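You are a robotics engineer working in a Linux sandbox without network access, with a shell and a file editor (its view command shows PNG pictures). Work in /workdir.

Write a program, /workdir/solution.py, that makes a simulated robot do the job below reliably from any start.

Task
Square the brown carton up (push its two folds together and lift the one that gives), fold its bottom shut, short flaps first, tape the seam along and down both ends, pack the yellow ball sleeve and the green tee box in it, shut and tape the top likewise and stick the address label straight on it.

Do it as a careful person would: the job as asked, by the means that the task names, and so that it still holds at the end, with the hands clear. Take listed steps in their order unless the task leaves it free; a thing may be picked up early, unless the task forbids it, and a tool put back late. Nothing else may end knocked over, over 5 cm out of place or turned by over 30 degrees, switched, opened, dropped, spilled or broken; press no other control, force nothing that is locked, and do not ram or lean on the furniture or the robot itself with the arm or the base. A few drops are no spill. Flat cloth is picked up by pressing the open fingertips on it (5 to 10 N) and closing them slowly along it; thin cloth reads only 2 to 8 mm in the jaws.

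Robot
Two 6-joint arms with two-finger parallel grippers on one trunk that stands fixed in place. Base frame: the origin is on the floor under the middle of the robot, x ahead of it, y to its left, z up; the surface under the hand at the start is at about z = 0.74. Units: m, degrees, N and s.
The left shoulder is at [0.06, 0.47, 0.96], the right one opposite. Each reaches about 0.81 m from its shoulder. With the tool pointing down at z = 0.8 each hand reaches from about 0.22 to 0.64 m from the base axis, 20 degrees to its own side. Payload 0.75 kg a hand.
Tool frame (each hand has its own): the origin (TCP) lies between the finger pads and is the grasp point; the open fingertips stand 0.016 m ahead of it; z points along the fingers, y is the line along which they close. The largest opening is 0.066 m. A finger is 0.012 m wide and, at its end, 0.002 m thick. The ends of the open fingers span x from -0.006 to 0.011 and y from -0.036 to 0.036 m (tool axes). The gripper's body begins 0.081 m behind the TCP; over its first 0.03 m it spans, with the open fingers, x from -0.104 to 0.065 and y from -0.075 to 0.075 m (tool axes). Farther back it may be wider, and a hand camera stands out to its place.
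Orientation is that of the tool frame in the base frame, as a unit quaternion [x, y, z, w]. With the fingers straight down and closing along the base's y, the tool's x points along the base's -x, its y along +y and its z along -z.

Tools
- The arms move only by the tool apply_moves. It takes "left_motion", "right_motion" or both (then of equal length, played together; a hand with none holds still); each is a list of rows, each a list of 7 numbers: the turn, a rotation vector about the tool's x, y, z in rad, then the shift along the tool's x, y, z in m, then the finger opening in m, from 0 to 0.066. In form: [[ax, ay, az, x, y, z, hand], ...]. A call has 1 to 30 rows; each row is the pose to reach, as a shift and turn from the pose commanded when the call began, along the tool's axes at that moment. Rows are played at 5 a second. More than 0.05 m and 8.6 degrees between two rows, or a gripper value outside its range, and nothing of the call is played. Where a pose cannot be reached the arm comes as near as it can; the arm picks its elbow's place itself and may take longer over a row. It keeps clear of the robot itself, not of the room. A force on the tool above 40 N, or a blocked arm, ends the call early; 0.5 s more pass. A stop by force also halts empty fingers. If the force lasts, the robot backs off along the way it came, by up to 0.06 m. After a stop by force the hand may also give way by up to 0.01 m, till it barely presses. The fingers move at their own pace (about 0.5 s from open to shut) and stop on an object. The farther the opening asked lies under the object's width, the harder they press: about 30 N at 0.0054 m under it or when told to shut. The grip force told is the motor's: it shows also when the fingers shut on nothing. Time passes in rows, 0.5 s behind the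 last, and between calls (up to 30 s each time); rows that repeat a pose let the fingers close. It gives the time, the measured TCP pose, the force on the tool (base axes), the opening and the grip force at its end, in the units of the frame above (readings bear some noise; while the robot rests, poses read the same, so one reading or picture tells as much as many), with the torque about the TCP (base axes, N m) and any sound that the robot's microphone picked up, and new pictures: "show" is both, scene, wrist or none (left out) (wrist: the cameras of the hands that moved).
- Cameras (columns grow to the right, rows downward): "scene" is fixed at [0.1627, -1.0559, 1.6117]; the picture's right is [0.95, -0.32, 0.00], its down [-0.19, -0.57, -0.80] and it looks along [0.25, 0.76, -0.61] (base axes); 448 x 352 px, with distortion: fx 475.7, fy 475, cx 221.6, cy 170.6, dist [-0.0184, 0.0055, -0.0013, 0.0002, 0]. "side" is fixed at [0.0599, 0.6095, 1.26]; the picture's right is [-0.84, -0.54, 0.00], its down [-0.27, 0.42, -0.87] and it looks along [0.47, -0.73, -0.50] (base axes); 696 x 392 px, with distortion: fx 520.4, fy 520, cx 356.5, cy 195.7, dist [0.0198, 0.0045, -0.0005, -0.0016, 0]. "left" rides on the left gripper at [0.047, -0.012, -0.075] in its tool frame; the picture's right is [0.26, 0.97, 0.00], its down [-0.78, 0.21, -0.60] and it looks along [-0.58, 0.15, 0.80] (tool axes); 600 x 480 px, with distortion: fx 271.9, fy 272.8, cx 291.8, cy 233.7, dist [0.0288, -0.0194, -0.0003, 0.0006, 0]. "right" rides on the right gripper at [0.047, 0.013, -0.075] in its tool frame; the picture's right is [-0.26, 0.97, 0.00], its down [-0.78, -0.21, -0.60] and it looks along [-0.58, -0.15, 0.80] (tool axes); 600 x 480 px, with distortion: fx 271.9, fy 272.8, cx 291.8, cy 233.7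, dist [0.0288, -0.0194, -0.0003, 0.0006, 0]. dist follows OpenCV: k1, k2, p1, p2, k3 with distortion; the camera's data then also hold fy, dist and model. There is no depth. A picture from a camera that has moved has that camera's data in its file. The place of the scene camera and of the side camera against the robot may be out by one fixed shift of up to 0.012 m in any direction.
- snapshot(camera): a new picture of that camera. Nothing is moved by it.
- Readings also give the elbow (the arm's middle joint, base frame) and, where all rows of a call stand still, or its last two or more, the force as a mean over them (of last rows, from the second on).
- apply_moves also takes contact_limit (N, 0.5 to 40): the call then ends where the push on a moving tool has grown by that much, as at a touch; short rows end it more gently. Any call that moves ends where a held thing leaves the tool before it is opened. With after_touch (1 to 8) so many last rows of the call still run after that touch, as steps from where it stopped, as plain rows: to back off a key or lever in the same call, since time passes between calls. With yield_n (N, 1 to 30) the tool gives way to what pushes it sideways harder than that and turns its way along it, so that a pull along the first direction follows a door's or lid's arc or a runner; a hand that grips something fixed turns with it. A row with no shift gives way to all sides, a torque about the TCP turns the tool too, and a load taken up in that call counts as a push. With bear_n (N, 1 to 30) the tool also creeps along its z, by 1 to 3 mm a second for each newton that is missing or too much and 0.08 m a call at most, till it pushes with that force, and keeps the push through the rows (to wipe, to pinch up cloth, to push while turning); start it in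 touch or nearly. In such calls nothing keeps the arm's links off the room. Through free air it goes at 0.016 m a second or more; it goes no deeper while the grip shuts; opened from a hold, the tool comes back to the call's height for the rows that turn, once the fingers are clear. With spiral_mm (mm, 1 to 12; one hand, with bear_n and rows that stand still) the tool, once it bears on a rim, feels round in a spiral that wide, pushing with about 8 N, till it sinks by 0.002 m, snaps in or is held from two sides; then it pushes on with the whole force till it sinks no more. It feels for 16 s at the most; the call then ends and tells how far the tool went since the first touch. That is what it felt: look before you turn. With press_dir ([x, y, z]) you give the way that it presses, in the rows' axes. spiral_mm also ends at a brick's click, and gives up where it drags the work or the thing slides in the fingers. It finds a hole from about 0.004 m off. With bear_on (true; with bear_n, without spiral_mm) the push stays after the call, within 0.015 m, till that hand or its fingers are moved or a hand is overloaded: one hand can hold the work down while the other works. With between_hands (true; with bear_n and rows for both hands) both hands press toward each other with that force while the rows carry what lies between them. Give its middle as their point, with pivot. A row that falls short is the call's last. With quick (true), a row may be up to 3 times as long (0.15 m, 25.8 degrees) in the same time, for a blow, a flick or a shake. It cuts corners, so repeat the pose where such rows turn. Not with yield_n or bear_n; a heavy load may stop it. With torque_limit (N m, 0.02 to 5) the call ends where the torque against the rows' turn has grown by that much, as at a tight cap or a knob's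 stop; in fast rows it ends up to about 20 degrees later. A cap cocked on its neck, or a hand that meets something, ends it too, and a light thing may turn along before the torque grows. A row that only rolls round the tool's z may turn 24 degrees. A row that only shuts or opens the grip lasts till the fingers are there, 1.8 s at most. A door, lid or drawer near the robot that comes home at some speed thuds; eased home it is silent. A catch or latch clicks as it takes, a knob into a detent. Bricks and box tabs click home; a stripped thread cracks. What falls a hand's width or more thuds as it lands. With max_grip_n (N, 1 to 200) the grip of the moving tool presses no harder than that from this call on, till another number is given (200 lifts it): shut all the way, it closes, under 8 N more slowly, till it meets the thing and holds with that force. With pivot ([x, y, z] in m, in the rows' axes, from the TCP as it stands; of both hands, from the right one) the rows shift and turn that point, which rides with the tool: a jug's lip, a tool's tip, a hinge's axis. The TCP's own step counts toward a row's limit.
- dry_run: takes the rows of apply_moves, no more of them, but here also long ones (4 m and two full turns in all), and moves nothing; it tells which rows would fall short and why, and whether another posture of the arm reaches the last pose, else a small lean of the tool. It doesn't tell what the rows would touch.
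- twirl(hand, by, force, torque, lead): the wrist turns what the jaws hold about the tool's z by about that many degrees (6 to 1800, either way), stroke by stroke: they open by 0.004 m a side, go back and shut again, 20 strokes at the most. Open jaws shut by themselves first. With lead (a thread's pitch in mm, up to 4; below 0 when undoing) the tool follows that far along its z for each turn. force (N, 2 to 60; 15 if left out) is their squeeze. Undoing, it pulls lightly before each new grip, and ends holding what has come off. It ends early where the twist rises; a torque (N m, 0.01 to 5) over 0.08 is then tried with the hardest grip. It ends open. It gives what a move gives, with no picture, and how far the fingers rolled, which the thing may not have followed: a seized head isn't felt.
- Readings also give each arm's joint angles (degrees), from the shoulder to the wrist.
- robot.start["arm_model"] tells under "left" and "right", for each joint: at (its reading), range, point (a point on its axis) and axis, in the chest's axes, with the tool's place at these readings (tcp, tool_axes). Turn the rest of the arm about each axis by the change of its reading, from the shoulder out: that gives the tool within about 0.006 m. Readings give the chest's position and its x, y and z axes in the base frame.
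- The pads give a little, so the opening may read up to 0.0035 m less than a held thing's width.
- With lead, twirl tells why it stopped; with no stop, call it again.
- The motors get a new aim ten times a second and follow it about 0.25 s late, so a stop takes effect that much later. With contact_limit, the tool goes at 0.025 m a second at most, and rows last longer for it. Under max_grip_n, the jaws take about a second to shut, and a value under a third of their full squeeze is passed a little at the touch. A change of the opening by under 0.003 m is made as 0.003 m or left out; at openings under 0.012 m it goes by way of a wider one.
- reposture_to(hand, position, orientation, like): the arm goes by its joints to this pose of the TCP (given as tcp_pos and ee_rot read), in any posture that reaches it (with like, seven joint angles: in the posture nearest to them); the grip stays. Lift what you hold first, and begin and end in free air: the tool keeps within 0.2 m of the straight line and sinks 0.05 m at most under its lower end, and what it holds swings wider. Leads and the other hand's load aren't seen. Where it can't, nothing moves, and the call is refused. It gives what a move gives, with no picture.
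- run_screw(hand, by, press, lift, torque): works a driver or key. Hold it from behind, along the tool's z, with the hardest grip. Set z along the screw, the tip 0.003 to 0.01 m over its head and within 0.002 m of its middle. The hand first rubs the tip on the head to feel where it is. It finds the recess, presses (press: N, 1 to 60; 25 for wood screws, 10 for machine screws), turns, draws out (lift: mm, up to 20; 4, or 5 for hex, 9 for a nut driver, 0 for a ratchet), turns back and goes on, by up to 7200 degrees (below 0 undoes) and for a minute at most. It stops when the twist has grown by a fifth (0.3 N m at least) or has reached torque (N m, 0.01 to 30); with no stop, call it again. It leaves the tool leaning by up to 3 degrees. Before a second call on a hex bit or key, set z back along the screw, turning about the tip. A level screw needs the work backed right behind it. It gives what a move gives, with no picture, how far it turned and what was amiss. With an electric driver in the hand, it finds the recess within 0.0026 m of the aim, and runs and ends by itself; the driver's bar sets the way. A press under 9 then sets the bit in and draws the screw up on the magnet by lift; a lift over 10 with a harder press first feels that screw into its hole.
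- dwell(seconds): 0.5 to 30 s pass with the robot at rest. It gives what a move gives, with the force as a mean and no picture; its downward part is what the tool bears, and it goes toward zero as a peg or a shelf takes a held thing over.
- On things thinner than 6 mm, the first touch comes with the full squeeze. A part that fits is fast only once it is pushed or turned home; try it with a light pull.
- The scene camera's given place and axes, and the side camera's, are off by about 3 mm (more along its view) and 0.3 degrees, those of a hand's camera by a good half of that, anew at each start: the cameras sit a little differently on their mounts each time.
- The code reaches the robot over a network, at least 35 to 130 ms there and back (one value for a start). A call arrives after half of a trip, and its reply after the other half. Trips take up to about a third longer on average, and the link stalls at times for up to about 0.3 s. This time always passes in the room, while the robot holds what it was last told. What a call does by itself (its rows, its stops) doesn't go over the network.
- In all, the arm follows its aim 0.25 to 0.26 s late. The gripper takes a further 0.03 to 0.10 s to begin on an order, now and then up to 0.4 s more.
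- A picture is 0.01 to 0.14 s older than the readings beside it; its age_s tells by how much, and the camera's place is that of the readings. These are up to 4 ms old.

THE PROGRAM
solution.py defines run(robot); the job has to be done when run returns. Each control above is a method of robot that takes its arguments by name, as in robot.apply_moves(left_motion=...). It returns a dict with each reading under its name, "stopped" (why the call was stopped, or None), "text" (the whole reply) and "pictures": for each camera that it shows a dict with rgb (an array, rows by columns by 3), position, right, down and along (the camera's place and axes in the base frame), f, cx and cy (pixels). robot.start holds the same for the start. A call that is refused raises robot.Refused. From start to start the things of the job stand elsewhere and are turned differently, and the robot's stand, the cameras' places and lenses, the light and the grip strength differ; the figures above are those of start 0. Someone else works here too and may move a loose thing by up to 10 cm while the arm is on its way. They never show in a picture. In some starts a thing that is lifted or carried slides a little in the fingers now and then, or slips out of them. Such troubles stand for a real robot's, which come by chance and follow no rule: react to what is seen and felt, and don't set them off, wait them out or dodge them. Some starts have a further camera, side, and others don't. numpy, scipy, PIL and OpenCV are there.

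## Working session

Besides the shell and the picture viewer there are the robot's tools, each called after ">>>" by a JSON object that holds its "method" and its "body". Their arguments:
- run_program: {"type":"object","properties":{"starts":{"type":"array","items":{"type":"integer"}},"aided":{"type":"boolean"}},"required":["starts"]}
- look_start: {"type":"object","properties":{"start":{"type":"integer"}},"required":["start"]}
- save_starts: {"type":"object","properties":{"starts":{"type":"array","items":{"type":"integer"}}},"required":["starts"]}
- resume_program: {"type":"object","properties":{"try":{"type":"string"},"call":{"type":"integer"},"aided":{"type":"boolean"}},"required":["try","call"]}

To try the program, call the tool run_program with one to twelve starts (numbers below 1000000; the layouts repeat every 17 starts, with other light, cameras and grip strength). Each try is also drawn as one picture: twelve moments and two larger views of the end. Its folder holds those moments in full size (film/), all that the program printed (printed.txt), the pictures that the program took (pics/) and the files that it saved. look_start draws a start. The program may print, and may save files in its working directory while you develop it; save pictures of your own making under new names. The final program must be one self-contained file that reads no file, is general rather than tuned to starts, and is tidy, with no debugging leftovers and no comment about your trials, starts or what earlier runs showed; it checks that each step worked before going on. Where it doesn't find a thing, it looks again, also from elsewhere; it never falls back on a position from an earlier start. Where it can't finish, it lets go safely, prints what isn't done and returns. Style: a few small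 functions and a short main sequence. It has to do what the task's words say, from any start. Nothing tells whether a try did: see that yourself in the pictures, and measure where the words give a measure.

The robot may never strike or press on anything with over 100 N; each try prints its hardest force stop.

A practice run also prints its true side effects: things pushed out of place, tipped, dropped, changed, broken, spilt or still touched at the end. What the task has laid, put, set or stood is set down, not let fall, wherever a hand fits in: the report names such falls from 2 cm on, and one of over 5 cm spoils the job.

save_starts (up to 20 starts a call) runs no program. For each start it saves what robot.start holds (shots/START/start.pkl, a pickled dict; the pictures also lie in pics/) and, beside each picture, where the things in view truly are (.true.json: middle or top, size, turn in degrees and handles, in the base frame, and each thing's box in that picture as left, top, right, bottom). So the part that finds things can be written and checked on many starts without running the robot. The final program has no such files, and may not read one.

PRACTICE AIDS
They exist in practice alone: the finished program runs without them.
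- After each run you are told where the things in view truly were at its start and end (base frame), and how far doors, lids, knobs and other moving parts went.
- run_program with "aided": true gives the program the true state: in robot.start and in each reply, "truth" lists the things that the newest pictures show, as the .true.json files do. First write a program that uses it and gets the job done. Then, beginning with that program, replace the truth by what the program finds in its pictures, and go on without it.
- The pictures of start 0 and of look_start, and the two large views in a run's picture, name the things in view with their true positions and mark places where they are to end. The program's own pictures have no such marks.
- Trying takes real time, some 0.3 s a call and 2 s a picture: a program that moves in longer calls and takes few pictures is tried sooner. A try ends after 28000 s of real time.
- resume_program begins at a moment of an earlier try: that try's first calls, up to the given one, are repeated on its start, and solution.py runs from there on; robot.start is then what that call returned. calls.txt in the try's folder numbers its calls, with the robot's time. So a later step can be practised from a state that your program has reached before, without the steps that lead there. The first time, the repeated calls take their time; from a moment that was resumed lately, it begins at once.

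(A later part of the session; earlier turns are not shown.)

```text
truly, parts that move: brown carton left bottom flap turns from 90 (shut) to 0 (open) degrees: 0 at the start, -4.7 to 5.4 on the way, -1.2 at the end; brown carton front bottom flap turns from 90 (shut) to 0 (open) degrees: 0 at the start, -4.8 to 1.5 on the way, 0.6 at the end; brown carton back bottom flap turns from 90 (shut) to 0 (open) degrees: 0 at the start, -7 to 0.6 on the way, -1.1 at the end; brown carton left wall turns from 90 (shut) to 0 (open) degrees: 2 at the start, 2 to 133.2 on the way, 64.7 at the end; brown carton right bottom flap turns from 90 (shut) to 0 (open) degrees: -0 at the start, -0 to 21.4 on the way, 7 at the end; brown carton back wall turns from 90 (shut) to 0 (open) degrees: 178 at the start, 46.8 to 178 on the way, 115.3 at the end; brown carton left top flap turns from 90 (shut) to 0 (open) degrees: 0 at the start, -0.2 to 0 on the way, -0.2 at the end; brown carton front top flap turns from 90 (shut) to 0 (open) degrees: 0 at the start, -2 to 8.8 on the way, 1.2 at the end

start 21: the program ran to its end; ended at 873 s after 663 calls; force stops 0; side effects: mail carton front bottom is still touched; picture: runs/081_start21/film.png
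truly, at the start (base frame, m): yellow ball sleeve middle [0.33, 0.104, 0.763], turned 106.0 degrees; brown carton inside top [0.424, -0.131, 0.818], turned -123.0 degrees; green tee box middle [0.466, 0.112, 0.755], turned 16.0 degrees; address label middle [0.589, 0.095, 0.815], turned -63.0 degrees; brown carton left bottom flap middle [0.406, -0.084, 0.748], turned to 0.0 degrees (shut 90.0, open 0.0); brown carton back bottom flap middle [0.305, -0.233, 0.751], turned to 0.0 degrees (shut 90.0, open 0.0); brown carton front bottom flap middle [0.386, -0.107, 0.742], turned to 0.0 degrees (shut 90.0, open 0.0); brown carton right bottom flap middle [0.291, -0.26, 0.744], turned to -0.0 degrees (shut 90.0, open 0.0); brown carton back wall middle [0.379, -0.281, 0.751], turned to 178.0 degrees (shut 90.0, open 0.0); brown carton right wall middle [0.362, -0.307, 0.744], turned to 2.0 degrees (shut 90.0, open 0.0); brown carton left wall middle [0.477, -0.131, 0.748], turned to 2.0 degrees (shut 90.0, open 0.0); label feeder middle [0.621, 0.111, 0.777], turned -63.0 degrees; brown carton back top flap middle [0.453, -0.33, 0.751], turned to 0.0 degrees (shut 90.0, open 0.0); brown carton right top flap middle [0.434, -0.353, 0.744], turned to -0.0 degrees (shut 90.0, open 0.0); brown carton front top flap middle [0.535, -0.204, 0.742], turned to 0.0 degrees (shut 90.0, open 0.0); brown carton left top flap middle [0.548, -0.177, 0.748], turned to 0.0 degrees (shut 90.0, open 0.0)
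truly, at the end (base frame, m): brown carton middle [0.347, 0.0, 0.874], turned -86.0 degrees; yellow ball sleeve middle [0.482, 0.398, 0.763], turned -180.0 degrees; brown carton inside top [0.427, 0.005, 0.913], turned -86.0 degrees; address label middle [0.589, 0.095, 0.815], turned -63.0 degrees; brown carton right bottom flap middle [0.438, -0.114, 0.949], turned to 26.7 degrees (shut 90.0, open 0.0); brown carton front bottom flap middle [0.363, 0.001, 0.961], turned to 13.1 degrees (shut 90.0, open 0.0); brown carton right wall middle [0.426, -0.131, 0.869], turned to 66.8 degrees (shut 90.0, open 0.0); brown carton back bottom flap middle [0.505, -0.048, 0.951], turned to -9.2 degrees (shut 90.0, open 0.0); brown carton back wall middle [0.492, -0.049, 0.863], turned to 113.2 degrees (shut 90.0, open 0.0); brown carton left bottom flap middle [0.421, 0.084, 0.953], turned to -2.6 degrees (shut 90.0, open 0.0); brown carton right top flap middle [0.419, -0.133, 0.784], turned to -2.8 degrees (shut 90.0, open 0.0); brown carton left wall middle [0.414, 0.082, 0.869], turned to 66.8 degrees (shut 90.0, open 0.0); brown carton front top flap middle [0.343, 0.0, 0.786], turned to 3.3 degrees (shut 90.0, open 0.0); brown carton back top flap middle [0.476, -0.05, 0.776], turned to 13.5 degrees (shut 90.0, open 0.0); brown carton left top flap middle [0.407, 0.082, 0.784], turned to -1.2 degrees (shut 90.0, open 0.0); label feeder middle [0.621, 0.111, 0.777], turned -63.0 degrees
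truly, parts that move: brown carton left bottom flap turns from 90 (shut) to 0 (open) degrees: 0 at the start, -14.1 to 13.7 on the way, -2.6 at the end; brown carton back bottom flap turns from 90 (shut) to 0 (open) degrees: 0 at the start, -9.5 to 1.7 on the way, -9.2 at the end; brown carton front bottom flap turns from 90 (shut) to 0 (open) degrees: 0 at the start, -9 to 13.3 on the way, 13.1 at the end; brown carton right bottom flap turns from 90 (shut) to 0 (open) degrees: -0 at the start, -0 to 49.2 on the way, 26.7 at the end; brown carton back wall turns from 90 (shut) to 0 (open) degrees: 178 at the start, 45.6 to 178 on the way, 113.2 at the end; brown carton right wall turns from 90 (shut) to 0 (open) degrees: 2 at the start, 2 to 134.4 on the way, 66.8 at the end; brown carton left wall turns from 90 (shut) to 0 (open) degrees: 2 at the start, 2 to 134.4 on the way, 66.8 at the end; brown carton back top flap turns from 90 (shut) to 0 (open) degrees: 0 at the start, -3.9 to 15.8 on the way, 13.5 at the end

start 22: the program ran to its end; ended at 389 s after 287 calls; force stops 0; side effects: none; picture: runs/081_start22/film.png
truly, at the start (base frame, m): brown carton middle [0.482, -0.173, 0.742], turned -90.0 degrees; yellow ball sleeve middle [0.285, 0.143, 0.763], turned -111.0 degrees; brown carton inside top [0.437, -0.173, 0.818], turned -90.0 degrees; green tee box middle [0.378, 0.068, 0.755], turned 93.0 degrees; address label middle [0.489, 0.018, 0.815], turned -87.0 degrees; label feeder middle [0.524, 0.019, 0.777], turned -87.0 degrees; brown carton back bottom flap middle [0.394, -0.324, 0.751], turned to 0.0 degrees (shut 90.0, open 0.0); brown carton front bottom flap middle [0.393, -0.174, 0.742], turned to 0.0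 degrees (shut 90.0, open 0.0); brown carton left bottom flap middle [0.397, -0.143, 0.748], turned to 0.0 degrees (shut 90.0, open 0.0); brown carton right bottom flap middle [0.398, -0.354, 0.744], turned to -0.0 degrees (shut 90.0, open 0.0); brown carton back wall middle [0.483, -0.323, 0.751], turned to 178.0 degrees (shut 90.0, open 0.0); brown carton left wall middle [0.482, -0.143, 0.748], turned to 2.0 degrees (shut 90.0, open 0.0); brown carton right wall middle [0.483, -0.353, 0.744], turned to 2.0 degrees (shut 90.0, open 0.0); brown carton back top flap middle [0.572, -0.322, 0.751], turned to 0.0 degrees (shut 90.0, open 0.0); brown carton left top flap middle [0.567, -0.142, 0.748], turned to 0.0 degrees (shut 90.0, open 0.0); brown carton front top flap middle [0.571, -0.172, 0.742], turned to 0.0 degrees (shut 90.0, open 0.0)
truly, at the end (base frame, m): brown carton middle [0.384, -0.147, 0.742], turned -100.0 degrees; yellow ball sleeve middle [0.494, 0.253, 0.763], turned 1.0 degrees; brown carton inside top [0.34, -0.14, 0.818], turned -100.0 degrees; green tee box middle [0.493, 0.342, 0.755], turned -180.0 degrees; address label middle [0.489, 0.018, 0.815], turned -87.0 degrees; brown carton left bottom flap middle [0.306, -0.104, 0.748], turned to 0.0 degrees (shut 90.0, open 0.0); brown carton right wall middle [0.355, -0.325, 0.744], turned to 2.0 degrees (shut 90.0, open 0.0); brown carton right bottom flap middle [0.271, -0.311, 0.744], turned to -0.0 degrees (shut 90.0, open 0.0); brown carton back wall middle [0.36, -0.295, 0.751], turned to 178.0 degrees (shut 90.0, open 0.0); brown carton front bottom flap middle [0.297, -0.133, 0.742], turned to 0.0 degrees (shut 90.0, open 0.0); brown carton left wall middle [0.389, -0.118, 0.748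], turned to 2.0 degrees (shut 90.0, open 0.0); brown carton back bottom flap middle [0.272, -0.28, 0.751], turned to 0.4 degrees (shut 90.0, open 0.0); brown carton right top flap middle [0.438, -0.339, 0.744], turned to -0.0 degrees (shut 90.0, open 0.0); brown carton back top flap middle [0.447, -0.31, 0.751], turned to 0.0 degrees (shut 90.0, open 0.0); brown carton left top flap middle [0.473, -0.132, 0.748], turned to 0.0 degrees (shut 90.0, open 0.0); label feeder middle [0.524, 0.019, 0.777], turned -87.0 degrees
truly, parts that move: brown carton back bottom flap turns from 90 (shut) to 0 (open) degrees: 0 at the start, 0 to 0.4 on the way, 0.4 at the end; brown carton front bottom flap turns from 90 (shut) to 0 (open) degrees: 0 at the start, 0 to 0 on the way, 0 at the end; brown carton left bottom flap turns from 90 (shut) to 0 (open) degrees: 0 at the start, 0 to 0 on the way, 0 at the end; brown carton right bottom flap turns from 90 (shut) to 0 (open) degrees: -0 at the start, -0 to -0 on the way, -0 at the end; brown carton back wall turns from 90 (shut) to 0 (open) degrees: 178 at the start, 178 to 178 on the way, 178 at the end; brown carton left wall turns from 90 (shut) to 0 (open) degrees: 2 at the start, 2 to 2 on the way, 2 at the end; brown carton right wall turns from 90 (shut) to 0 (open) degrees: 2 at the start, 2 to 2 on the way, 2 at the end; brown carton back top flap turns from 90 (shut) to 0 (open) degrees: 0 at the start, 0 to 0 on the way, 0 at the end

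start 23: the program ran to its end; ended at 1574 s after 1456 calls; force stops 0; side effects: none; picture: runs/081_start23/film.png
truly, at the start (base frame, m): brown carton middle [0.478, -0.213, 0.742], turned -112.0 degrees; yellow ball sleeve middle [0.314, 0.039, 0.763], turned -45.0 degrees; brown carton inside top [0.437, -0.196, 0.818], turned -112.0 degrees; green tee box middle [0.459, 0.028, 0.755], turned 68.0 degrees; address label middle [0.562, -0.001, 0.815], turned -99.0 degrees; brown carton back bottom flap middle [0.339, -0.318, 0.751], turned to 0.0 degrees (shut 90.0, open 0.0); brown carton right bottom flap middle [0.332, -0.348, 0.744], turned to -0.0 degrees (shut 90.0, open 0.0); brown carton back wall middle [0.422, -0.352, 0.751], turned to 178.0 degrees (shut 90.0, open 0.0); brown carton front bottom flap middle [0.395, -0.179, 0.742], turned to 0.0 degrees (shut 90.0, open 0.0); brown carton left bottom flap middle [0.41, -0.153, 0.748], turned to 0.0 degrees (shut 90.0, open 0.0); brown carton left wall middle [0.489, -0.185, 0.748], turned to 2.0 degrees (shut 90.0, open 0.0); brown carton back top flap middle [0.504, -0.385, 0.751], turned to 0.0 degrees (shut 90.0, open 0.0); brown carton front top flap middle [0.56, -0.246, 0.742], turned to 0.0 degrees (shut 90.0, open 0.0); brown carton left top flap middle [0.568, -0.217, 0.748], turned to 0.0 degrees (shut 90.0, open 0.0); label feeder middle [0.597, -0.007, 0.777], turned -99.0 degrees
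truly, at the end (base frame, m): brown carton middle [0.419, -0.126, 0.742], turned -106.0 degrees; yellow ball sleeve middle [0.524, 0.311, 0.763], turned 0.0 degrees; brown carton inside top [0.377, -0.113, 0.819], turned -106.0 degrees; green tee box middle [0.554, 0.225, 0.755], turned 179.0 degrees; address label middle [0.562, 0.002, 0.815], turned -101.0 degrees; brown carton back wall middle [0.377, -0.27, 0.751], turned to 178.0 degrees (shut 90.0, open 0.0); brown carton left bottom flap middle [0.347, -0.073, 0.748], turned to 0.4 degrees (shut 90.0, open 0.0); brown carton back top flap middle [0.462, -0.295, 0.751], turned to 0.0 degrees (shut 90.0, open 0.0); brown carton front bottom flap middle [0.334, -0.101, 0.742], turned to -0.0 degrees (shut 90.0, open 0.0); brown carton back bottom flap middle [0.292, -0.245, 0.751], turned to 0.4 degrees (shut 90.0, open 0.0); brown carton left wall middle [0.428, -0.097, 0.748], turned to 2.0 degrees (shut 90.0, open 0.0); brown carton front top flap middle [0.505, -0.151, 0.742], turned to -0.0 degrees (shut 90.0, open 0.0); brown carton left top flap middle [0.509, -0.121, 0.748], turned to 0.4 degrees (shut 90.0, open 0.0); label feeder middle [0.597, -0.004, 0.777], turned -101.0 degrees; red tape gun middle [0.466, -0.666, 0.769], turned 38.0 degrees; leaflet middle [0.782, -0.433, 0.873], turned -95.0 degrees
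truly, parts that move: brown carton back bottom flap turns from 90 (shut) to 0 (open) degrees: 0 at the start, 0 to 0.4 on the way, 0.4 at the end; brown carton right bottom flap turns from 90 (shut) to 0 (open) degrees: -0 at the start, -0 to -0 on the way, 0 at the end; brown carton back wall turns from 90 (shut) to 0 (open) degrees: 178 at the start, 178 to 178 on the way, 178 at the end; brown carton front bottom flap turns from 90 (shut) to 0 (open) degrees: 0 at the start, -0.1 to 0 on the way, -0 at the end; brown carton left bottom flap turns from 90 (shut) to 0 (open) degrees: 0 at the start, 0 to 0.5 on the way, 0.4 at the end; brown carton left wall turns from 90 (shut) to 0 (open) degrees: 2 at the start, 2 to 2 on the way, 2 at the end; brown carton back top flap turns from 90 (shut) to 0 (open) degrees: 0 at the start, 0 to 0 on the way, 0 at the end; brown carton front top flap turns from 90 (shut) to 0 (open) degrees: 0 at the start, -0.1 to 0 on the way, -0 at the end

start 24: the program ran to its end; ended at 1384 s after 1153 calls; force stops 0; side effects: none; picture: runs/081_start24/film.png
truly, at the start (base frame, m): yellow ball sleeve middle [0.322, 0.142, 0.763], turned 96.0 degrees; brown carton inside top [0.415, -0.087, 0.818], turned -114.0 degrees; green tee box middle [0.432, 0.183, 0.755], turned 52.0 degrees; address label middle [0.567, 0.15, 0.815], turned -108.0 degrees; brown carton back bottom flap middle [0.314, -0.207, 0.751], turned to 0.0 degrees (shut 90.0, open 0.0); brown carton front bottom flap middle [0.375, -0.069, 0.742], turned to 0.0 degrees (shut 90.0, open 0.0); brown carton left bottom flap middle [0.39, -0.043, 0.748], turned to 0.0 degrees (shut 90.0, open 0.0); brown carton right bottom flap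 middle [0.306, -0.236, 0.744], turned to -0.0 degrees (shut 90.0, open 0.0); brown carton back wall middle [0.396, -0.242, 0.751], turned to 178.0 degrees (shut 90.0, open 0.0); brown carton left wall middle [0.468, -0.078, 0.748], turned to 2.0 degrees (shut 90.0, open 0.0); brown carton right wall middle [0.383, -0.27, 0.744], turned to 2.0 degrees (shut 90.0, open 0.0); brown carton back top flap middle [0.477, -0.278, 0.751], turned to 0.0 degrees (shut 90.0, open 0.0); brown carton left top flap middle [0.546, -0.112, 0.748], turned to 0.0 degrees (shut 90.0, open 0.0); brown carton front top flap middle [0.537, -0.141, 0.742], turned to 0.0 degrees (shut 90.0, open 0.0); brown carton right top flap middle [0.461, -0.304, 0.744], turned to -0.0 degrees (shut 90.0, open 0.0); label feeder middle [0.6, 0.138, 0.777], turned -108.0 degrees
truly, at the end (base frame, m): brown carton middle [0.49, -0.035, 0.792], turned -90.0 degrees; address label middle [0.376, -0.029, 0.845], turned -178.0 degrees; brown carton right top flap middle [0.413, -0.104, 0.839], turned to 90.0 degrees (shut 90.0, open 0.0); brown carton left top flap middle [0.413, 0.034, 0.839], turned to 90.0 degrees (shut 90.0, open 0.0); brown carton back top flap middle [0.374, -0.035, 0.843], turned to 90.3 degrees (shut 90.0, open 0.0); brown carton right wall middle [0.413, -0.142, 0.792], turned to 90.0 degrees (shut 90.0, open 0.0); brown carton left wall middle [0.413, 0.072, 0.792], turned to 90.0 degrees (shut 90.0, open 0.0); brown carton front top flap middle [0.452, -0.035, 0.843], turned to 90.2 degrees (shut 90.0, open 0.0); brown carton back wall middle [0.336, -0.035, 0.792], turned to 90.0 degrees (shut 90.0, open 0.0); label feeder middle [0.6, 0.138, 0.777], turned -108.0 degrees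; red tape gun middle [0.489, -0.466, 0.769], turned 25.0 degrees
truly, parts that move: brown carton back bottom flap turns from 90 (shut) to 0 (open) degrees: 0 at the start, -2.2 to 90.3 on the way, 90 at the end; brown carton front bottom flap turns from 90 (shut) to 0 (open) degrees: 0 at the start, -5.2 to 90.3 on the way, 89.9 at the end; brown carton left bottom flap turns from 90 (shut) to 0 (open) degrees: 0 at the start, -0.6 to 96.5 on the way, 89.7 at the end; brown carton right bottom flap turns from 90 (shut) to 0 (open) degrees: -0 at the start, -0.3 to 161.3 on the way, 89.7 at the end; brown carton back wall turns from 90 (shut) to 0 (open) degrees: 178 at the start, 45.3 to 178 on the way, 90 at the end; brown carton left wall turns from 90 (shut) to 0 (open) degrees: 2 at the start, 2 to 94.7 on the way, 90 at the end; brown carton right wall turns from 90 (shut) to 0 (open) degrees: 2 at the start, 2 to 134.7 on the way, 90 at the end; brown carton back top flap turns from 90 (shut) to 0 (open) degrees: 0 at the start, -1.2 to 90.3 on the way, 90.3 at the end

start 25: the program ran to its end; ended at 895 s after 674 calls; force stops 0; side effects: mail carton front bottom is still touched; picture: runs/081_start25/film.png
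truly, at the start (base frame, m): brown carton middle [0.4, -0.173, 0.742], turned -71.0 degrees; yellow ball sleeve middle [0.339, 0.072, 0.763], turned 125.0 degrees; brown carton inside top [0.358, -0.188, 0.818], turned -71.0 degrees; green tee box middle [0.491, 0.137, 0.755], turned -112.0 degrees; address label middle [0.624, 0.046, 0.815], turned -103.0 degrees; brown carton left bottom flap middle [0.31, -0.173, 0.748], turned to 0.0 degrees (shut 90.0, open 0.0); brown carton left wall middle [0.39, -0.145, 0.748], turned to 2.0 degrees (shut 90.0, open 0.0); brown carton front bottom flap middle [0.316, -0.203, 0.742], turned to 0.0 degrees (shut 90.0, open 0.0); brown carton back bottom flap middle [0.365, -0.344, 0.751], turned to 0.0 degrees (shut 90.0, open 0.0); brown carton back wall middle [0.449, -0.315, 0.751], turned to 178.0 degrees (shut 90.0, open 0.0); brown carton left top flap middle [0.47, -0.117, 0.748], turned to 0.0 degrees (shut 90.0, open 0.0); brown carton front top flap middle [0.484, -0.144, 0.742], turned to 0.0 degrees (shut 90.0, open 0.0); brown carton right bottom flap middle [0.379, -0.371, 0.744], turned to -0.0 degrees (shut 90.0, open 0.0); brown carton right wall middle [0.459, -0.344, 0.744], turned to 2.0 degrees (shut 90.0, open 0.0); brown carton back top flap middle [0.533, -0.286, 0.751], turned to 0.0 degrees (shut 90.0, open 0.0); brown carton right top flap middle [0.539, -0.316, 0.744], turned to -0.0 degrees (shut 90.0, open 0.0)
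truly, at the end (base frame, m): brown carton middle [0.33, -0.037, 0.866], turned -90.0 degrees; yellow ball sleeve middle [0.488, 0.34, 0.763], turned -180.0 degrees; brown carton inside top [0.405, -0.037, 0.914], turned -90.0 degrees; green tee box middle [0.548, 0.246, 0.755], turned 1.0 degrees; address label middle [0.624, 0.046, 0.815], turned -103.0 degrees; brown carton left bottom flap middle [0.403, 0.061, 0.954], turned to -1.4 degrees (shut 90.0, open 0.0); brown carton front bottom flap middle [0.325, -0.037, 0.954], turned to -2.3 degrees (shut 90.0, open 0.0); brown carton right bottom flap middle [0.402, -0.153, 0.954], turned to 1.3 degrees (shut 90.0, open 0.0); brown carton left wall middle [0.407, 0.06, 0.869], turned to 82.4 degrees (shut 90.0, open 0.0); brown carton back bottom flap middle [0.478, -0.057, 0.961], turned to 1.3 degrees (shut 90.0, open 0.0); brown carton right wall middle [0.406, -0.154, 0.869], turned to 82.4 degrees (shut 90.0, open 0.0); brown carton back wall middle [0.482, -0.057, 0.873], turned to 97.6 degrees (shut 90.0, open 0.0); brown carton left top flap middle [0.41, 0.06, 0.784], turned to -0.0 degrees (shut 90.0, open 0.0); brown carton front top flap middle [0.338, -0.037, 0.777], turned to 6.2 degrees (shut 90.0, open 0.0); brown carton right top flap middle [0.41, -0.154, 0.784], turned to 0.1 degrees (shut 90.0, open 0.0); brown carton back top flap middle [0.487, -0.057, 0.784], turned to -1.2 degrees (shut 90.0, open 0.0)
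truly, parts that move: brown carton left bottom flap turns from 90 (shut) to 0 (open) degrees: 0 at the start, -6.8 to 4.8 on the way, -1.4 at the end; brown carton left wall turns from 90 (shut) to 0 (open) degrees: 2 at the start, 2 to 133.9 on the way, 82.4 at the end; brown carton front bottom flap turns from 90 (shut) to 0 (open) degrees: 0 at the start, -5.7 to 0.2 on the way, -2.3 at the end; brown carton back bottom flap turns from 90 (shut) to 0 (open) degrees: 0 at the start, -4.5 to 2.7 on the way, 1.3 at the end; brown carton back wall turns from 90 (shut) to 0 (open) degrees: 178 at the start, 46.1 to 178 on the way, 97.6 at the end; brown carton left top flap turns from 90 (shut) to 0 (open) degrees: 0 at the start, 0 to 0 on the way, -0 at the end; brown carton front top flap turns from 90 (shut) to 0 (open) degrees: 0 at the start, 0 to 18.1 on the way, 6.2 at the end; brown carton right bottom flap turns from 90 (shut) to 0 (open) degrees: -0 at the start, -10.3 to 18.2 on the way, 1.3 at the end

start 27: the program ran to its end; ended at 812 s after 619 calls; force stops 1, the hardest at 43 N; side effects: mail carton front bottom is still touched; picture: runs/081_start27/film.png
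truly, at the start (base frame, m): brown carton middle [0.44, -0.148, 0.742], turned -81.0 degrees; yellow ball sleeve middle [0.368, 0.134, 0.763], turned 90.0 degrees; brown carton inside top [0.396, -0.155, 0.818], turned -81.0 degrees; green tee box middle [0.479, 0.145, 0.755], turned 175.0 degrees; address label middle [0.586, 0.138, 0.815], turned -73.0 degrees; brown carton front bottom flap middle [0.353, -0.162, 0.742], turned to 0.0 degrees (shut 90.0, open 0.0); brown carton left bottom flap middle [0.352, -0.131, 0.748], turned to 0.0 degrees (shut 90.0, open 0.0); brown carton back bottom flap middle [0.376, -0.31, 0.751], turned to 0.0 degrees (shut 90.0, open 0.0); brown carton left wall middle [0.436, -0.118, 0.748], turned to 2.0 degrees (shut 90.0, open 0.0); brown carton back wall middle [0.463, -0.296, 0.751], turned to 178.0 degrees (shut 90.0, open 0.0); brown carton right bottom flap middle [0.384, -0.339, 0.744], turned to -0.0 degrees (shut 90.0, open 0.0); brown carton right wall middle [0.468, -0.326, 0.744], turned to 2.0 degrees (shut 90.0, open 0.0); brown carton left top flap middle [0.52, -0.105, 0.748], turned to 0.0 degrees (shut 90.0, open 0.0); brown carton front top flap middle [0.528, -0.134, 0.742], turned to 0.0 degrees (shut 90.0, open 0.0); brown carton back top flap middle [0.551, -0.282, 0.751], turned to 0.0 degrees (shut 90.0, open 0.0); brown carton right top flap middle [0.552, -0.313, 0.744], turned to -0.0 degrees (shut 90.0, open 0.0)
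truly, at the end (base frame, m): brown carton middle [0.337, -0.034, 0.866], turned -90.0 degrees; green tee box middle [0.545, 0.313, 0.755], turned -180.0 degrees; address label middle [0.586, 0.138, 0.815], turned -73.0 degrees; brown carton front bottom flap middle [0.33, -0.034, 0.955], turned to -1.5 degrees (shut 90.0, open 0.0); brown carton left bottom flap middle [0.408, 0.063, 0.956], turned to -1.4 degrees (shut 90.0, open 0.0); brown carton right bottom flap middle [0.407, -0.145, 0.956], turned to 10.9 degrees (shut 90.0, open 0.0); brown carton left wall middle [0.414, 0.062, 0.872], turned to 81.6 degrees (shut 90.0, open 0.0); brown carton right wall middle [0.412, -0.152, 0.871], turned to 81.6 degrees (shut 90.0, open 0.0); brown carton back bottom flap middle [0.483, -0.056, 0.965], turned to -1.3 degrees (shut 90.0, open 0.0); brown carton back wall middle [0.489, -0.056, 0.877], turned to 98.4 degrees (shut 90.0, open 0.0); brown carton left top flap middle [0.42, 0.061, 0.787], turned to 1.3 degrees (shut 90.0, open 0.0); brown carton front top flap middle [0.344, -0.034, 0.778], turned to 0.5 degrees (shut 90.0, open 0.0); brown carton right top flap middle [0.419, -0.142, 0.788], turned to 15.7 degrees (shut 90.0, open 0.0); brown carton back top flap middle [0.495, -0.057, 0.788], turned to -0.5 degrees (shut 90.0, open 0.0); label feeder middle [0.62, 0.148, 0.777], turned -73.0 degrees
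truly, parts that move: brown carton front bottom flap turns from 90 (shut) to 0 (open) degrees: 0 at the start, -5.2 to 2.4 on the way, -1.5 at the end; brown carton left bottom flap turns from 90 (shut) to 0 (open) degrees: 0 at the start, -12.1 to 5.6 on the way, -1.4 at the end; brown carton back bottom flap turns from 90 (shut) to 0 (open) degrees: 0 at the start, -5.5 to 3.7 on the way, -1.3 at the end; brown carton left wall turns from 90 (shut) to 0 (open) degrees: 2 at the start, 2 to 135 on the way, 81.6 at the end; brown carton back wall turns from 90 (shut) to 0 (open) degrees: 178 at the start, 45 to 178 on the way, 98.4 at the end; brown carton right bottom flap turns from 90 (shut) to 0 (open) degrees: -0 at the start, -0 to 31.4 on the way, 10.9 at the end; brown carton right wall turns from 90 (shut) to 0 (open) degrees: 2 at the start, 2 to 135 on the way, 81.6 at the end; brown carton left top flap turns from 90 (shut) to 0 (open) degrees: 0 at the start, 0 to 9.6 on the way, 1.3 at the end

start 28: the program ran to its end; ended at 963 s after 729 calls; force stops 0; side effects: mail carton back bottom is still touched; mail carton left bottom is still touched; picture: runs/081_start28/film.png
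truly, at the start (base frame, m): brown carton middle [0.453, -0.085, 0.742], turned -107.0 degrees; yellow ball sleeve middle [0.318, 0.071, 0.763], turned 82.0 degrees; brown carton inside top [0.41, -0.072, 0.818], turned -107.0 degrees; green tee box middle [0.419, 0.137, 0.755], turned -20.0 degrees; address label middle [0.529, 0.152, 0.815], turned -100.0 degrees; brown carton back wall middle [0.409, -0.228, 0.751], turned to 178.0 degrees (shut 90.0, open 0.0); brown carton back bottom flap middle [0.324, -0.202, 0.751], turned to 0.0 degrees (shut 90.0, open 0.0); brown carton right wall middle [0.4, -0.257, 0.744], turned to 2.0 degrees (shut 90.0, open 0.0); brown carton right bottom flap middle [0.319, -0.232, 0.744], turned to -0.0 degrees (shut 90.0, open 0.0); brown carton back top flap middle [0.493, -0.255, 0.751], turned to 0.0 degrees (shut 90.0, open 0.0); brown carton front bottom flap middle [0.368, -0.059, 0.742], turned to 0.0 degrees (shut 90.0, open 0.0); brown carton left wall middle [0.461, -0.056, 0.748], turned to 2.0 degrees (shut 90.0, open 0.0); brown carton left bottom flap middle [0.38, -0.031, 0.748], turned to 0.0 degrees (shut 90.0, open 0.0); brown carton right top flap middle [0.481, -0.282, 0.744], turned to -0.0 degrees (shut 90.0, open 0.0); brown carton front top flap middle [0.537, -0.111, 0.742], turned to 0.0 degrees (shut 90.0, open 0.0); brown carton left top flap middle [0.543, -0.081, 0.748], turned to 0.0 degrees (shut 90.0, open 0.0)
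truly, at the end (base frame, m): brown carton middle [0.324, -0.017, 0.864], turned -94.0 degrees; yellow ball sleeve middle [0.61, 0.314, 0.763], turned 90.0 degrees; brown carton inside top [0.395, -0.022, 0.917], turned -94.0 degrees; green tee box middle [0.49, 0.342, 0.755], turned 0.0 degrees; brown carton left bottom flap middle [0.401, 0.049, 0.926], turned to 81.4 degrees (shut 90.0, open 0.0); brown carton front bottom flap middle [0.314, -0.017, 0.952], turned to -1.1 degrees (shut 90.0, open 0.0); brown carton right bottom flap middle [0.385, -0.103, 0.947], turned to 38.6 degrees (shut 90.0, open 0.0); brown carton back bottom flap middle [0.464, -0.023, 0.969], turned to 4.9 degrees (shut 90.0, open 0.0); brown carton left wall middle [0.408, 0.087, 0.874], turned to 91.9 degrees (shut 90.0, open 0.0); brown carton back wall middle [0.477, -0.023, 0.881], turned to 88.1 degrees (shut 90.0, open 0.0); brown carton right wall middle [0.393, -0.126, 0.871], turned to 91.9 degrees (shut 90.0, open 0.0); brown carton front top flap middle [0.342, -0.017, 0.778], turned to 12.7 degrees (shut 90.0, open 0.0); brown carton left top flap middle [0.417, 0.087, 0.79], turned to 1.3 degrees (shut 90.0, open 0.0); brown carton back top flap middle [0.486, -0.022, 0.793], turned to 1.0 degrees (shut 90.0, open 0.0); brown carton right top flap middle [0.402, -0.126, 0.786], turned to -0.6 degrees (shut 90.0, open 0.0); label feeder middle [0.564, 0.146, 0.777], turned -100.0 degrees
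truly, parts that move: brown carton back wall turns from 90 (shut) to 0 (open) degrees: 178 at the start, 45.6 to 178 on the way, 88.1 at the end; brown carton back bottom flap turns from 90 (shut) to 0 (open) degrees: 0 at the start, -1.8 to 5.4 on the way, 4.9 at the end; brown carton right wall turns from 90 (shut) to 0 (open) degrees: 2 at the start, 2 to 134.4 on the way, 91.9 at the end; brown carton right bottom flap turns from 90 (shut) to 0 (open) degrees: -0 at the start, -0 to 66.8 on the way, 38.6 at the end; brown carton back top flap turns from 90 (shut) to 0 (open) degrees: 0 at the start, -2.1 to 8.5 on the way, 1 at the end; brown carton front bottom flap turns from 90 (shut) to 0 (open) degrees: 0 at the start, -8.4 to 0.3 on the way, -1.1 at the end; brown carton left wall turns from 90 (shut) to 0 (open) degrees: 2 at the start, 2 to 134.4 on the way, 91.9 at the end; brown carton left bottom flap turns from 90 (shut) to 0 (open) degrees: 0 at the start, -1 to 103.9 on the way, 81.4 at the end

start 29: the program ran to its end; ended at 941 s after 697 calls; force stops 0; side effects: mail carton front bottom is still touched; picture: runs/081_start29/film.png
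truly, at the start (base frame, m): brown carton middle [0.48, -0.175, 0.742], turned -90.0 degrees; yellow ball sleeve middle [0.369, 0.038, 0.763], turned -115.0 degrees; brown carton inside top [0.435, -0.175, 0.818], turned -90.0 degrees; green tee box middle [0.491, 0.074, 0.755], turned -166.0 degrees; address label middle [0.601, 0.08, 0.815], turned -90.0 degrees; brown carton front bottom flap middle [0.391, -0.175, 0.742], turned to 0.0 degrees (shut 90.0, open 0.0); brown carton left bottom flap middle [0.395, -0.145, 0.748], turned to 0.0 degrees (shut 90.0, open 0.0); brown carton back bottom flap middle [0.391, -0.325, 0.751], turned to 0.0 degrees (shut 90.0, open 0.0); brown carton right bottom flap middle [0.395, -0.355, 0.744], turned to -0.0 degrees (shut 90.0, open 0.0); brown carton left wall middle [0.48, -0.145, 0.748], turned to 2.0 degrees (shut 90.0, open 0.0); brown carton back wall middle [0.48, -0.325, 0.751], turned to 178.0 degrees (shut 90.0, open 0.0); brown carton right wall middle [0.48, -0.355, 0.744], turned to 2.0 degrees (shut 90.0, open 0.0); label feeder middle [0.636, 0.08, 0.777], turned -90.0 degrees; brown carton left top flap middle [0.565, -0.145, 0.748], turned to 0.0 degrees (shut 90.0, open 0.0); brown carton front top flap middle [0.569, -0.175, 0.742], turned to 0.0 degrees (shut 90.0, open 0.0); brown carton back top flap middle [0.569, -0.325, 0.751], turned to 0.0 degrees (shut 90.0, open 0.0)
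truly, at the end (base frame, m): brown carton middle [0.357, 0.002, 0.87], turned -87.0 degrees; brown carton inside top [0.436, 0.006, 0.91], turned -87.0 degrees; green tee box middle [0.546, 0.248, 0.755], turned -180.0 degrees; address label middle [0.601, 0.08, 0.815], turned -90.0 degrees; brown carton right bottom flap middle [0.444, -0.113, 0.946], turned to 27.4 degrees (shut 90.0, open 0.0); brown carton front bottom flap middle [0.37, 0.003, 0.957], turned to 13.4 degrees (shut 90.0, open 0.0); brown carton right wall middle [0.434, -0.13, 0.866], turned to 66.9 degrees (shut 90.0, open 0.0); brown carton back bottom flap middle [0.512, -0.049, 0.95], turned to -9.5 degrees (shut 90.0, open 0.0); brown carton back wall middle [0.502, -0.049, 0.862], turned to 113.1 degrees (shut 90.0, open 0.0); brown carton left bottom flap middle [0.43, 0.085, 0.951], turned to -2.7 degrees (shut 90.0, open 0.0); brown carton right top flap middle [0.429, -0.133, 0.781], turned to -4.2 degrees (shut 90.0, open 0.0); brown carton left wall middle [0.425, 0.083, 0.866], turned to 66.9 degrees (shut 90.0, open 0.0); brown carton front top flap middle [0.355, 0.002, 0.781], turned to 3.2 degrees (shut 90.0, open 0.0); brown carton back top flap middle [0.486, -0.05, 0.776], turned to 17.1 degrees (shut 90.0, open 0.0); brown carton left top flap middle [0.421, 0.084, 0.781], turned to -1.2 degrees (shut 90.0, open 0.0); label feeder middle [0.636, 0.08, 0.777], turned -90.0 degrees
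truly, parts that move: brown carton front bottom flap turns from 90 (shut) to 0 (open) degrees: 0 at the start, -11.4 to 14.7 on the way, 13.4 at the end; brown carton left bottom flap turns from 90 (shut) to 0 (open) degrees: 0 at the start, -10.2 to 6 on the way, -2.7 at the end; brown carton back bottom flap turns from 90 (shut) to 0 (open) degrees: 0 at the start, -11.1 to 2.9 on the way, -9.5 at the end; brown carton right bottom flap turns from 90 (shut) to 0 (open) degrees: -0 at the start, -0.3 to 54.9 on the way, 27.4 at the end; brown carton left wall turns from 90 (shut) to 0 (open) degrees: 2 at the start, 2 to 135 on the way, 66.9 at the end; brown carton back wall turns from 90 (shut) to 0 (open) degrees: 178 at the start, 45 to 178 on the way, 113.1 at the end; brown carton right wall turns from 90 (shut) to 0 (open) degrees: 2 at the start, 2 to 135 on the way, 66.9 at the end; brown carton left top flap turns from 90 (shut) to 0 (open) degrees: 0 at the start, -1.3 to 8.9 on the way, -1.2 at the end

start 31: the program ran to its end; ended at 986 s after 819 calls; force stops 0; side effects: mail carton left bottom is still touched; mail carton back bottom is still touched; picture: runs/081_start31/film.png
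truly, at the start (base frame, m): brown carton middle [0.502, -0.132, 0.742], turned -110.0 degrees; yellow ball sleeve middle [0.363, 0.241, 0.763], turned 85.0 degrees; brown carton inside top [0.46, -0.117, 0.818], turned -110.0 degrees; green tee box middle [0.47, 0.051, 0.755], turned -20.0 degrees; address label middle [0.628, 0.082, 0.815], turned -66.0 degrees; brown carton back bottom flap middle [0.368, -0.244, 0.751], turned to 0.0 degrees (shut 90.0, open 0.0); brown carton front bottom flap middle [0.419, -0.102, 0.742], turned to 0.0 degrees (shut 90.0, open 0.0); brown carton left bottom flap middle [0.432, -0.075, 0.748], turned to 0.0 degrees (shut 90.0, open 0.0); brown carton right bottom flap middle [0.362, -0.273, 0.744], turned to -0.0 degrees (shut 90.0, open 0.0); brown carton back wall middle [0.452, -0.274, 0.751], turned to 178.0 degrees (shut 90.0, open 0.0); brown carton left wall middle [0.512, -0.104, 0.748], turned to 2.0 degrees (shut 90.0, open 0.0); brown carton right wall middle [0.441, -0.302, 0.744], turned to 2.0 degrees (shut 90.0, open 0.0); brown carton left top flap middle [0.592, -0.133, 0.748], turned to 0.0 degrees (shut 90.0, open 0.0); brown carton back top flap middle [0.535, -0.303, 0.751], turned to 0.0 degrees (shut 90.0, open 0.0); brown carton front top flap middle [0.586, -0.162, 0.742], turned to 0.0 degrees (shut 90.0, open 0.0); label feeder middle [0.66, 0.096, 0.777], turned -66.0 degrees
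truly, at the end (base frame, m): brown carton middle [0.318, -0.015, 0.862], turned -89.0 degrees; yellow ball sleeve middle [0.484, 0.404, 0.763], turned -179.0 degrees; brown carton inside top [0.392, -0.014, 0.912], turned -89.0 degrees; green tee box middle [0.546, 0.315, 0.755], turned 1.0 degrees; address label middle [0.628, 0.082, 0.815], turned -66.0 degrees; brown carton left bottom flap middle [0.391, 0.054, 0.911], turned to 94.9 degrees (shut 90.0, open 0.0); brown carton front bottom flap middle [0.312, -0.015, 0.951], turned to -1.0 degrees (shut 90.0, open 0.0); brown carton right bottom flap middle [0.391, -0.107, 0.949], turned to 22.5 degrees (shut 90.0, open 0.0); brown carton left wall middle [0.394, 0.092, 0.867], turned to 89.5 degrees (shut 90.0, open 0.0); brown carton back bottom flap middle [0.464, -0.015, 0.961], turned to 2.7 degrees (shut 90.0, open 0.0); brown carton right wall middle [0.396, -0.122, 0.867], turned to 89.5 degrees (shut 90.0, open 0.0); brown carton back wall middle [0.472, -0.015, 0.872], turned to 90.5 degrees (shut 90.0, open 0.0); brown carton front top flap middle [0.335, -0.015, 0.776], turned to 16.6 degrees (shut 90.0, open 0.0); brown carton left top flap middle [0.399, 0.092, 0.782], turned to 0.6 degrees (shut 90.0, open 0.0); brown carton back top flap middle [0.477, -0.015, 0.783], turned to 0.5 degrees (shut 90.0, open 0.0); brown carton right top flap middle [0.401, -0.121, 0.782], turned to 1.4 degrees (shut 90.0, open 0.0)
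truly, parts that move: brown carton back bottom flap turns from 90 (shut) to 0 (open) degrees: 0 at the start, -3.7 to 3.2 on the way, 2.7 at the end; brown carton front bottom flap turns from 90 (shut) to 0 (open) degrees: 0 at the start, -10.3 to 0.2 on the way, -1 at the end; brown carton left bottom flap turns from 90 (shut) to 0 (open) degrees: 0 at the start, -4 to 102.8 on the way, 94.9 at the end; brown carton right bottom flap turns from 90 (shut) to 0 (open) degrees: -0 at the start, -0 to 44.1 on the way, 22.5 at the end; brown carton back wall turns from 90 (shut) to 0 (open) degrees: 178 at the start, 45.3 to 178 on the way, 90.5 at the end; brown carton left wall turns from 90 (shut) to 0 (open) degrees: 2 at the start, 2 to 134.7 on the way, 89.5 at the end; brown carton right wall turns from 90 (shut) to 0 (open) degrees: 2 at the start, 2 to 134.7 on the way, 89.5 at the end; brown carton left top flap turns from 90 (shut) to 0 (open) degrees: 0 at the start, 0 to 6.4 on the way, 0.6 at the end
```

```bash
cd /workdir && ls && ls new && wc -l new/*.py && cat sm.sh lg.sh && ls runs | tail -20
```

```text
__pycache__
dev
last.sh
lg.sh
mont.py
new
new_081
pics
runs
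sc.py
shots
sm.sh
solution.py
start0
v
a_geom.py
b_vision.py
build.sh
c_motion.py
d_things.py
e_steps.py
ed.py
f_main.py
h.py
lay.py
layouts.pkl
mk.py
mock.py
mock0.py
off.py
pl.py
rough.pkl
rp.py
sub.py
t1.py
t2.py
t3.py
t4.py
t5.py
t6.py
t7.py
t9.py
x1.py
x2.py
x3.py
   279 new/a_geom.py
   211 new/b_vision.py
   330 new/c_motion.py
   326 new/d_things.py
   843 new/e_steps.py
   161 new/ed.py
    34 new/f_main.py
   208 new/h.py
     8 new/lay.py
    11 new/mk.py
    39 new/mock.py
    12 new/mock0.py
    27 new/off.py
    19 new/pl.py
    35 new/rp.py
    10 new/sub.py
    12 new/t1.py
    13 new/t2.py
    38 new/t3.py
    35 new/t4.py
    41 new/t5.py
     8 new/t6.py
    24 new/t7.py
     9 new/t9.py
    22 new/x1.py
    27 new/x2.py
    14 new/x3.py
  2796 total
#!/bin/bash
# sm.sh RUN: only the notable lines
for d in /workdir/runs/$1*; do echo "--- $(basename $d)"; python3 - $d <<'PY'
import sys, re
point = ''
for l in open(sys.argv[1] + '/log.txt'):
    l = re.sub(r' +', ' ', l.rstrip()); l = re.sub(r' (sc|ri|le|si)( (sc|ri|le|si))* d=', ' d=', l); l = re.sub(r'-0\b(?!\.)', '0', l)
    if l.startswith('=='): point = l; continue
    show = not re.match(r' (#\d+|[lr] |why|carton|ball|tee|label|tape)|edges|places', l) or re.search('STOP|LOST|out of reach', l) and 'fill/pack' not in l or 'heard' in l and 'snap' not in l
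    if m := re.search(r' cost (\S+)', l): show = float(m[1]) > (2 if 'fill/pack' in l else 1.6)
    if m := re.search(r' shows \S+ (\S+)', l): show = float(m[1]) < 0.95
    if m := re.search(r' press .*?\[(\S+) (\S+) (\S+)\]', l): show = abs(float(m[3])) > 8
    if ' see ' in l:
        shares = [float(x) for x in re.findall(r' ([01]\.\d+)', l.split(' d=')[0])]; d = float(re.search(r' d=(\d+)', l)[1])
        e = re.search(r'err \[(\S+) (\S+) (\S+)\] (-?\d+)?', l)
        show = max(shares) < 0.7 or d > 35 and 'drag' not in l or e and (max(abs(float(x)) for x in e.groups()[:3]) > 10 or abs(float(e[4] or 0)) > 3) or 'label_carton' in l
    if show:
        if point: print(point); point = ''
        print(l[:170])
PY
done
#!/bin/bash
# lg.sh RUN [from-pattern]: compact log
for d in /workdir/runs/$1*; do echo "--- $(basename $d)"; sed -n "/${2:-.}/,\$p" $d/log.txt | sed -E 's/ (sc|ri|le|si)( (sc|ri|le|si))* d=/ d=/; s/ \[-?[0-2] -?[0-2] -?[0-2]\] \[-?[0-2] -?[0-2] -?[0-2]\]//; s/ +/ /g; s/-0\b/0/g; s/ carton / /' | cut -c1-${W:-190}; done
078_start13
079_start0
079_start15
079_start16
079_start4
079_start5
079_start9
080_start16
081_start18
081_start19
081_start20
081_start21
081_start22
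081_start23
081_start24
081_start25
081_start27
081_start28
081_start29
081_start31
```

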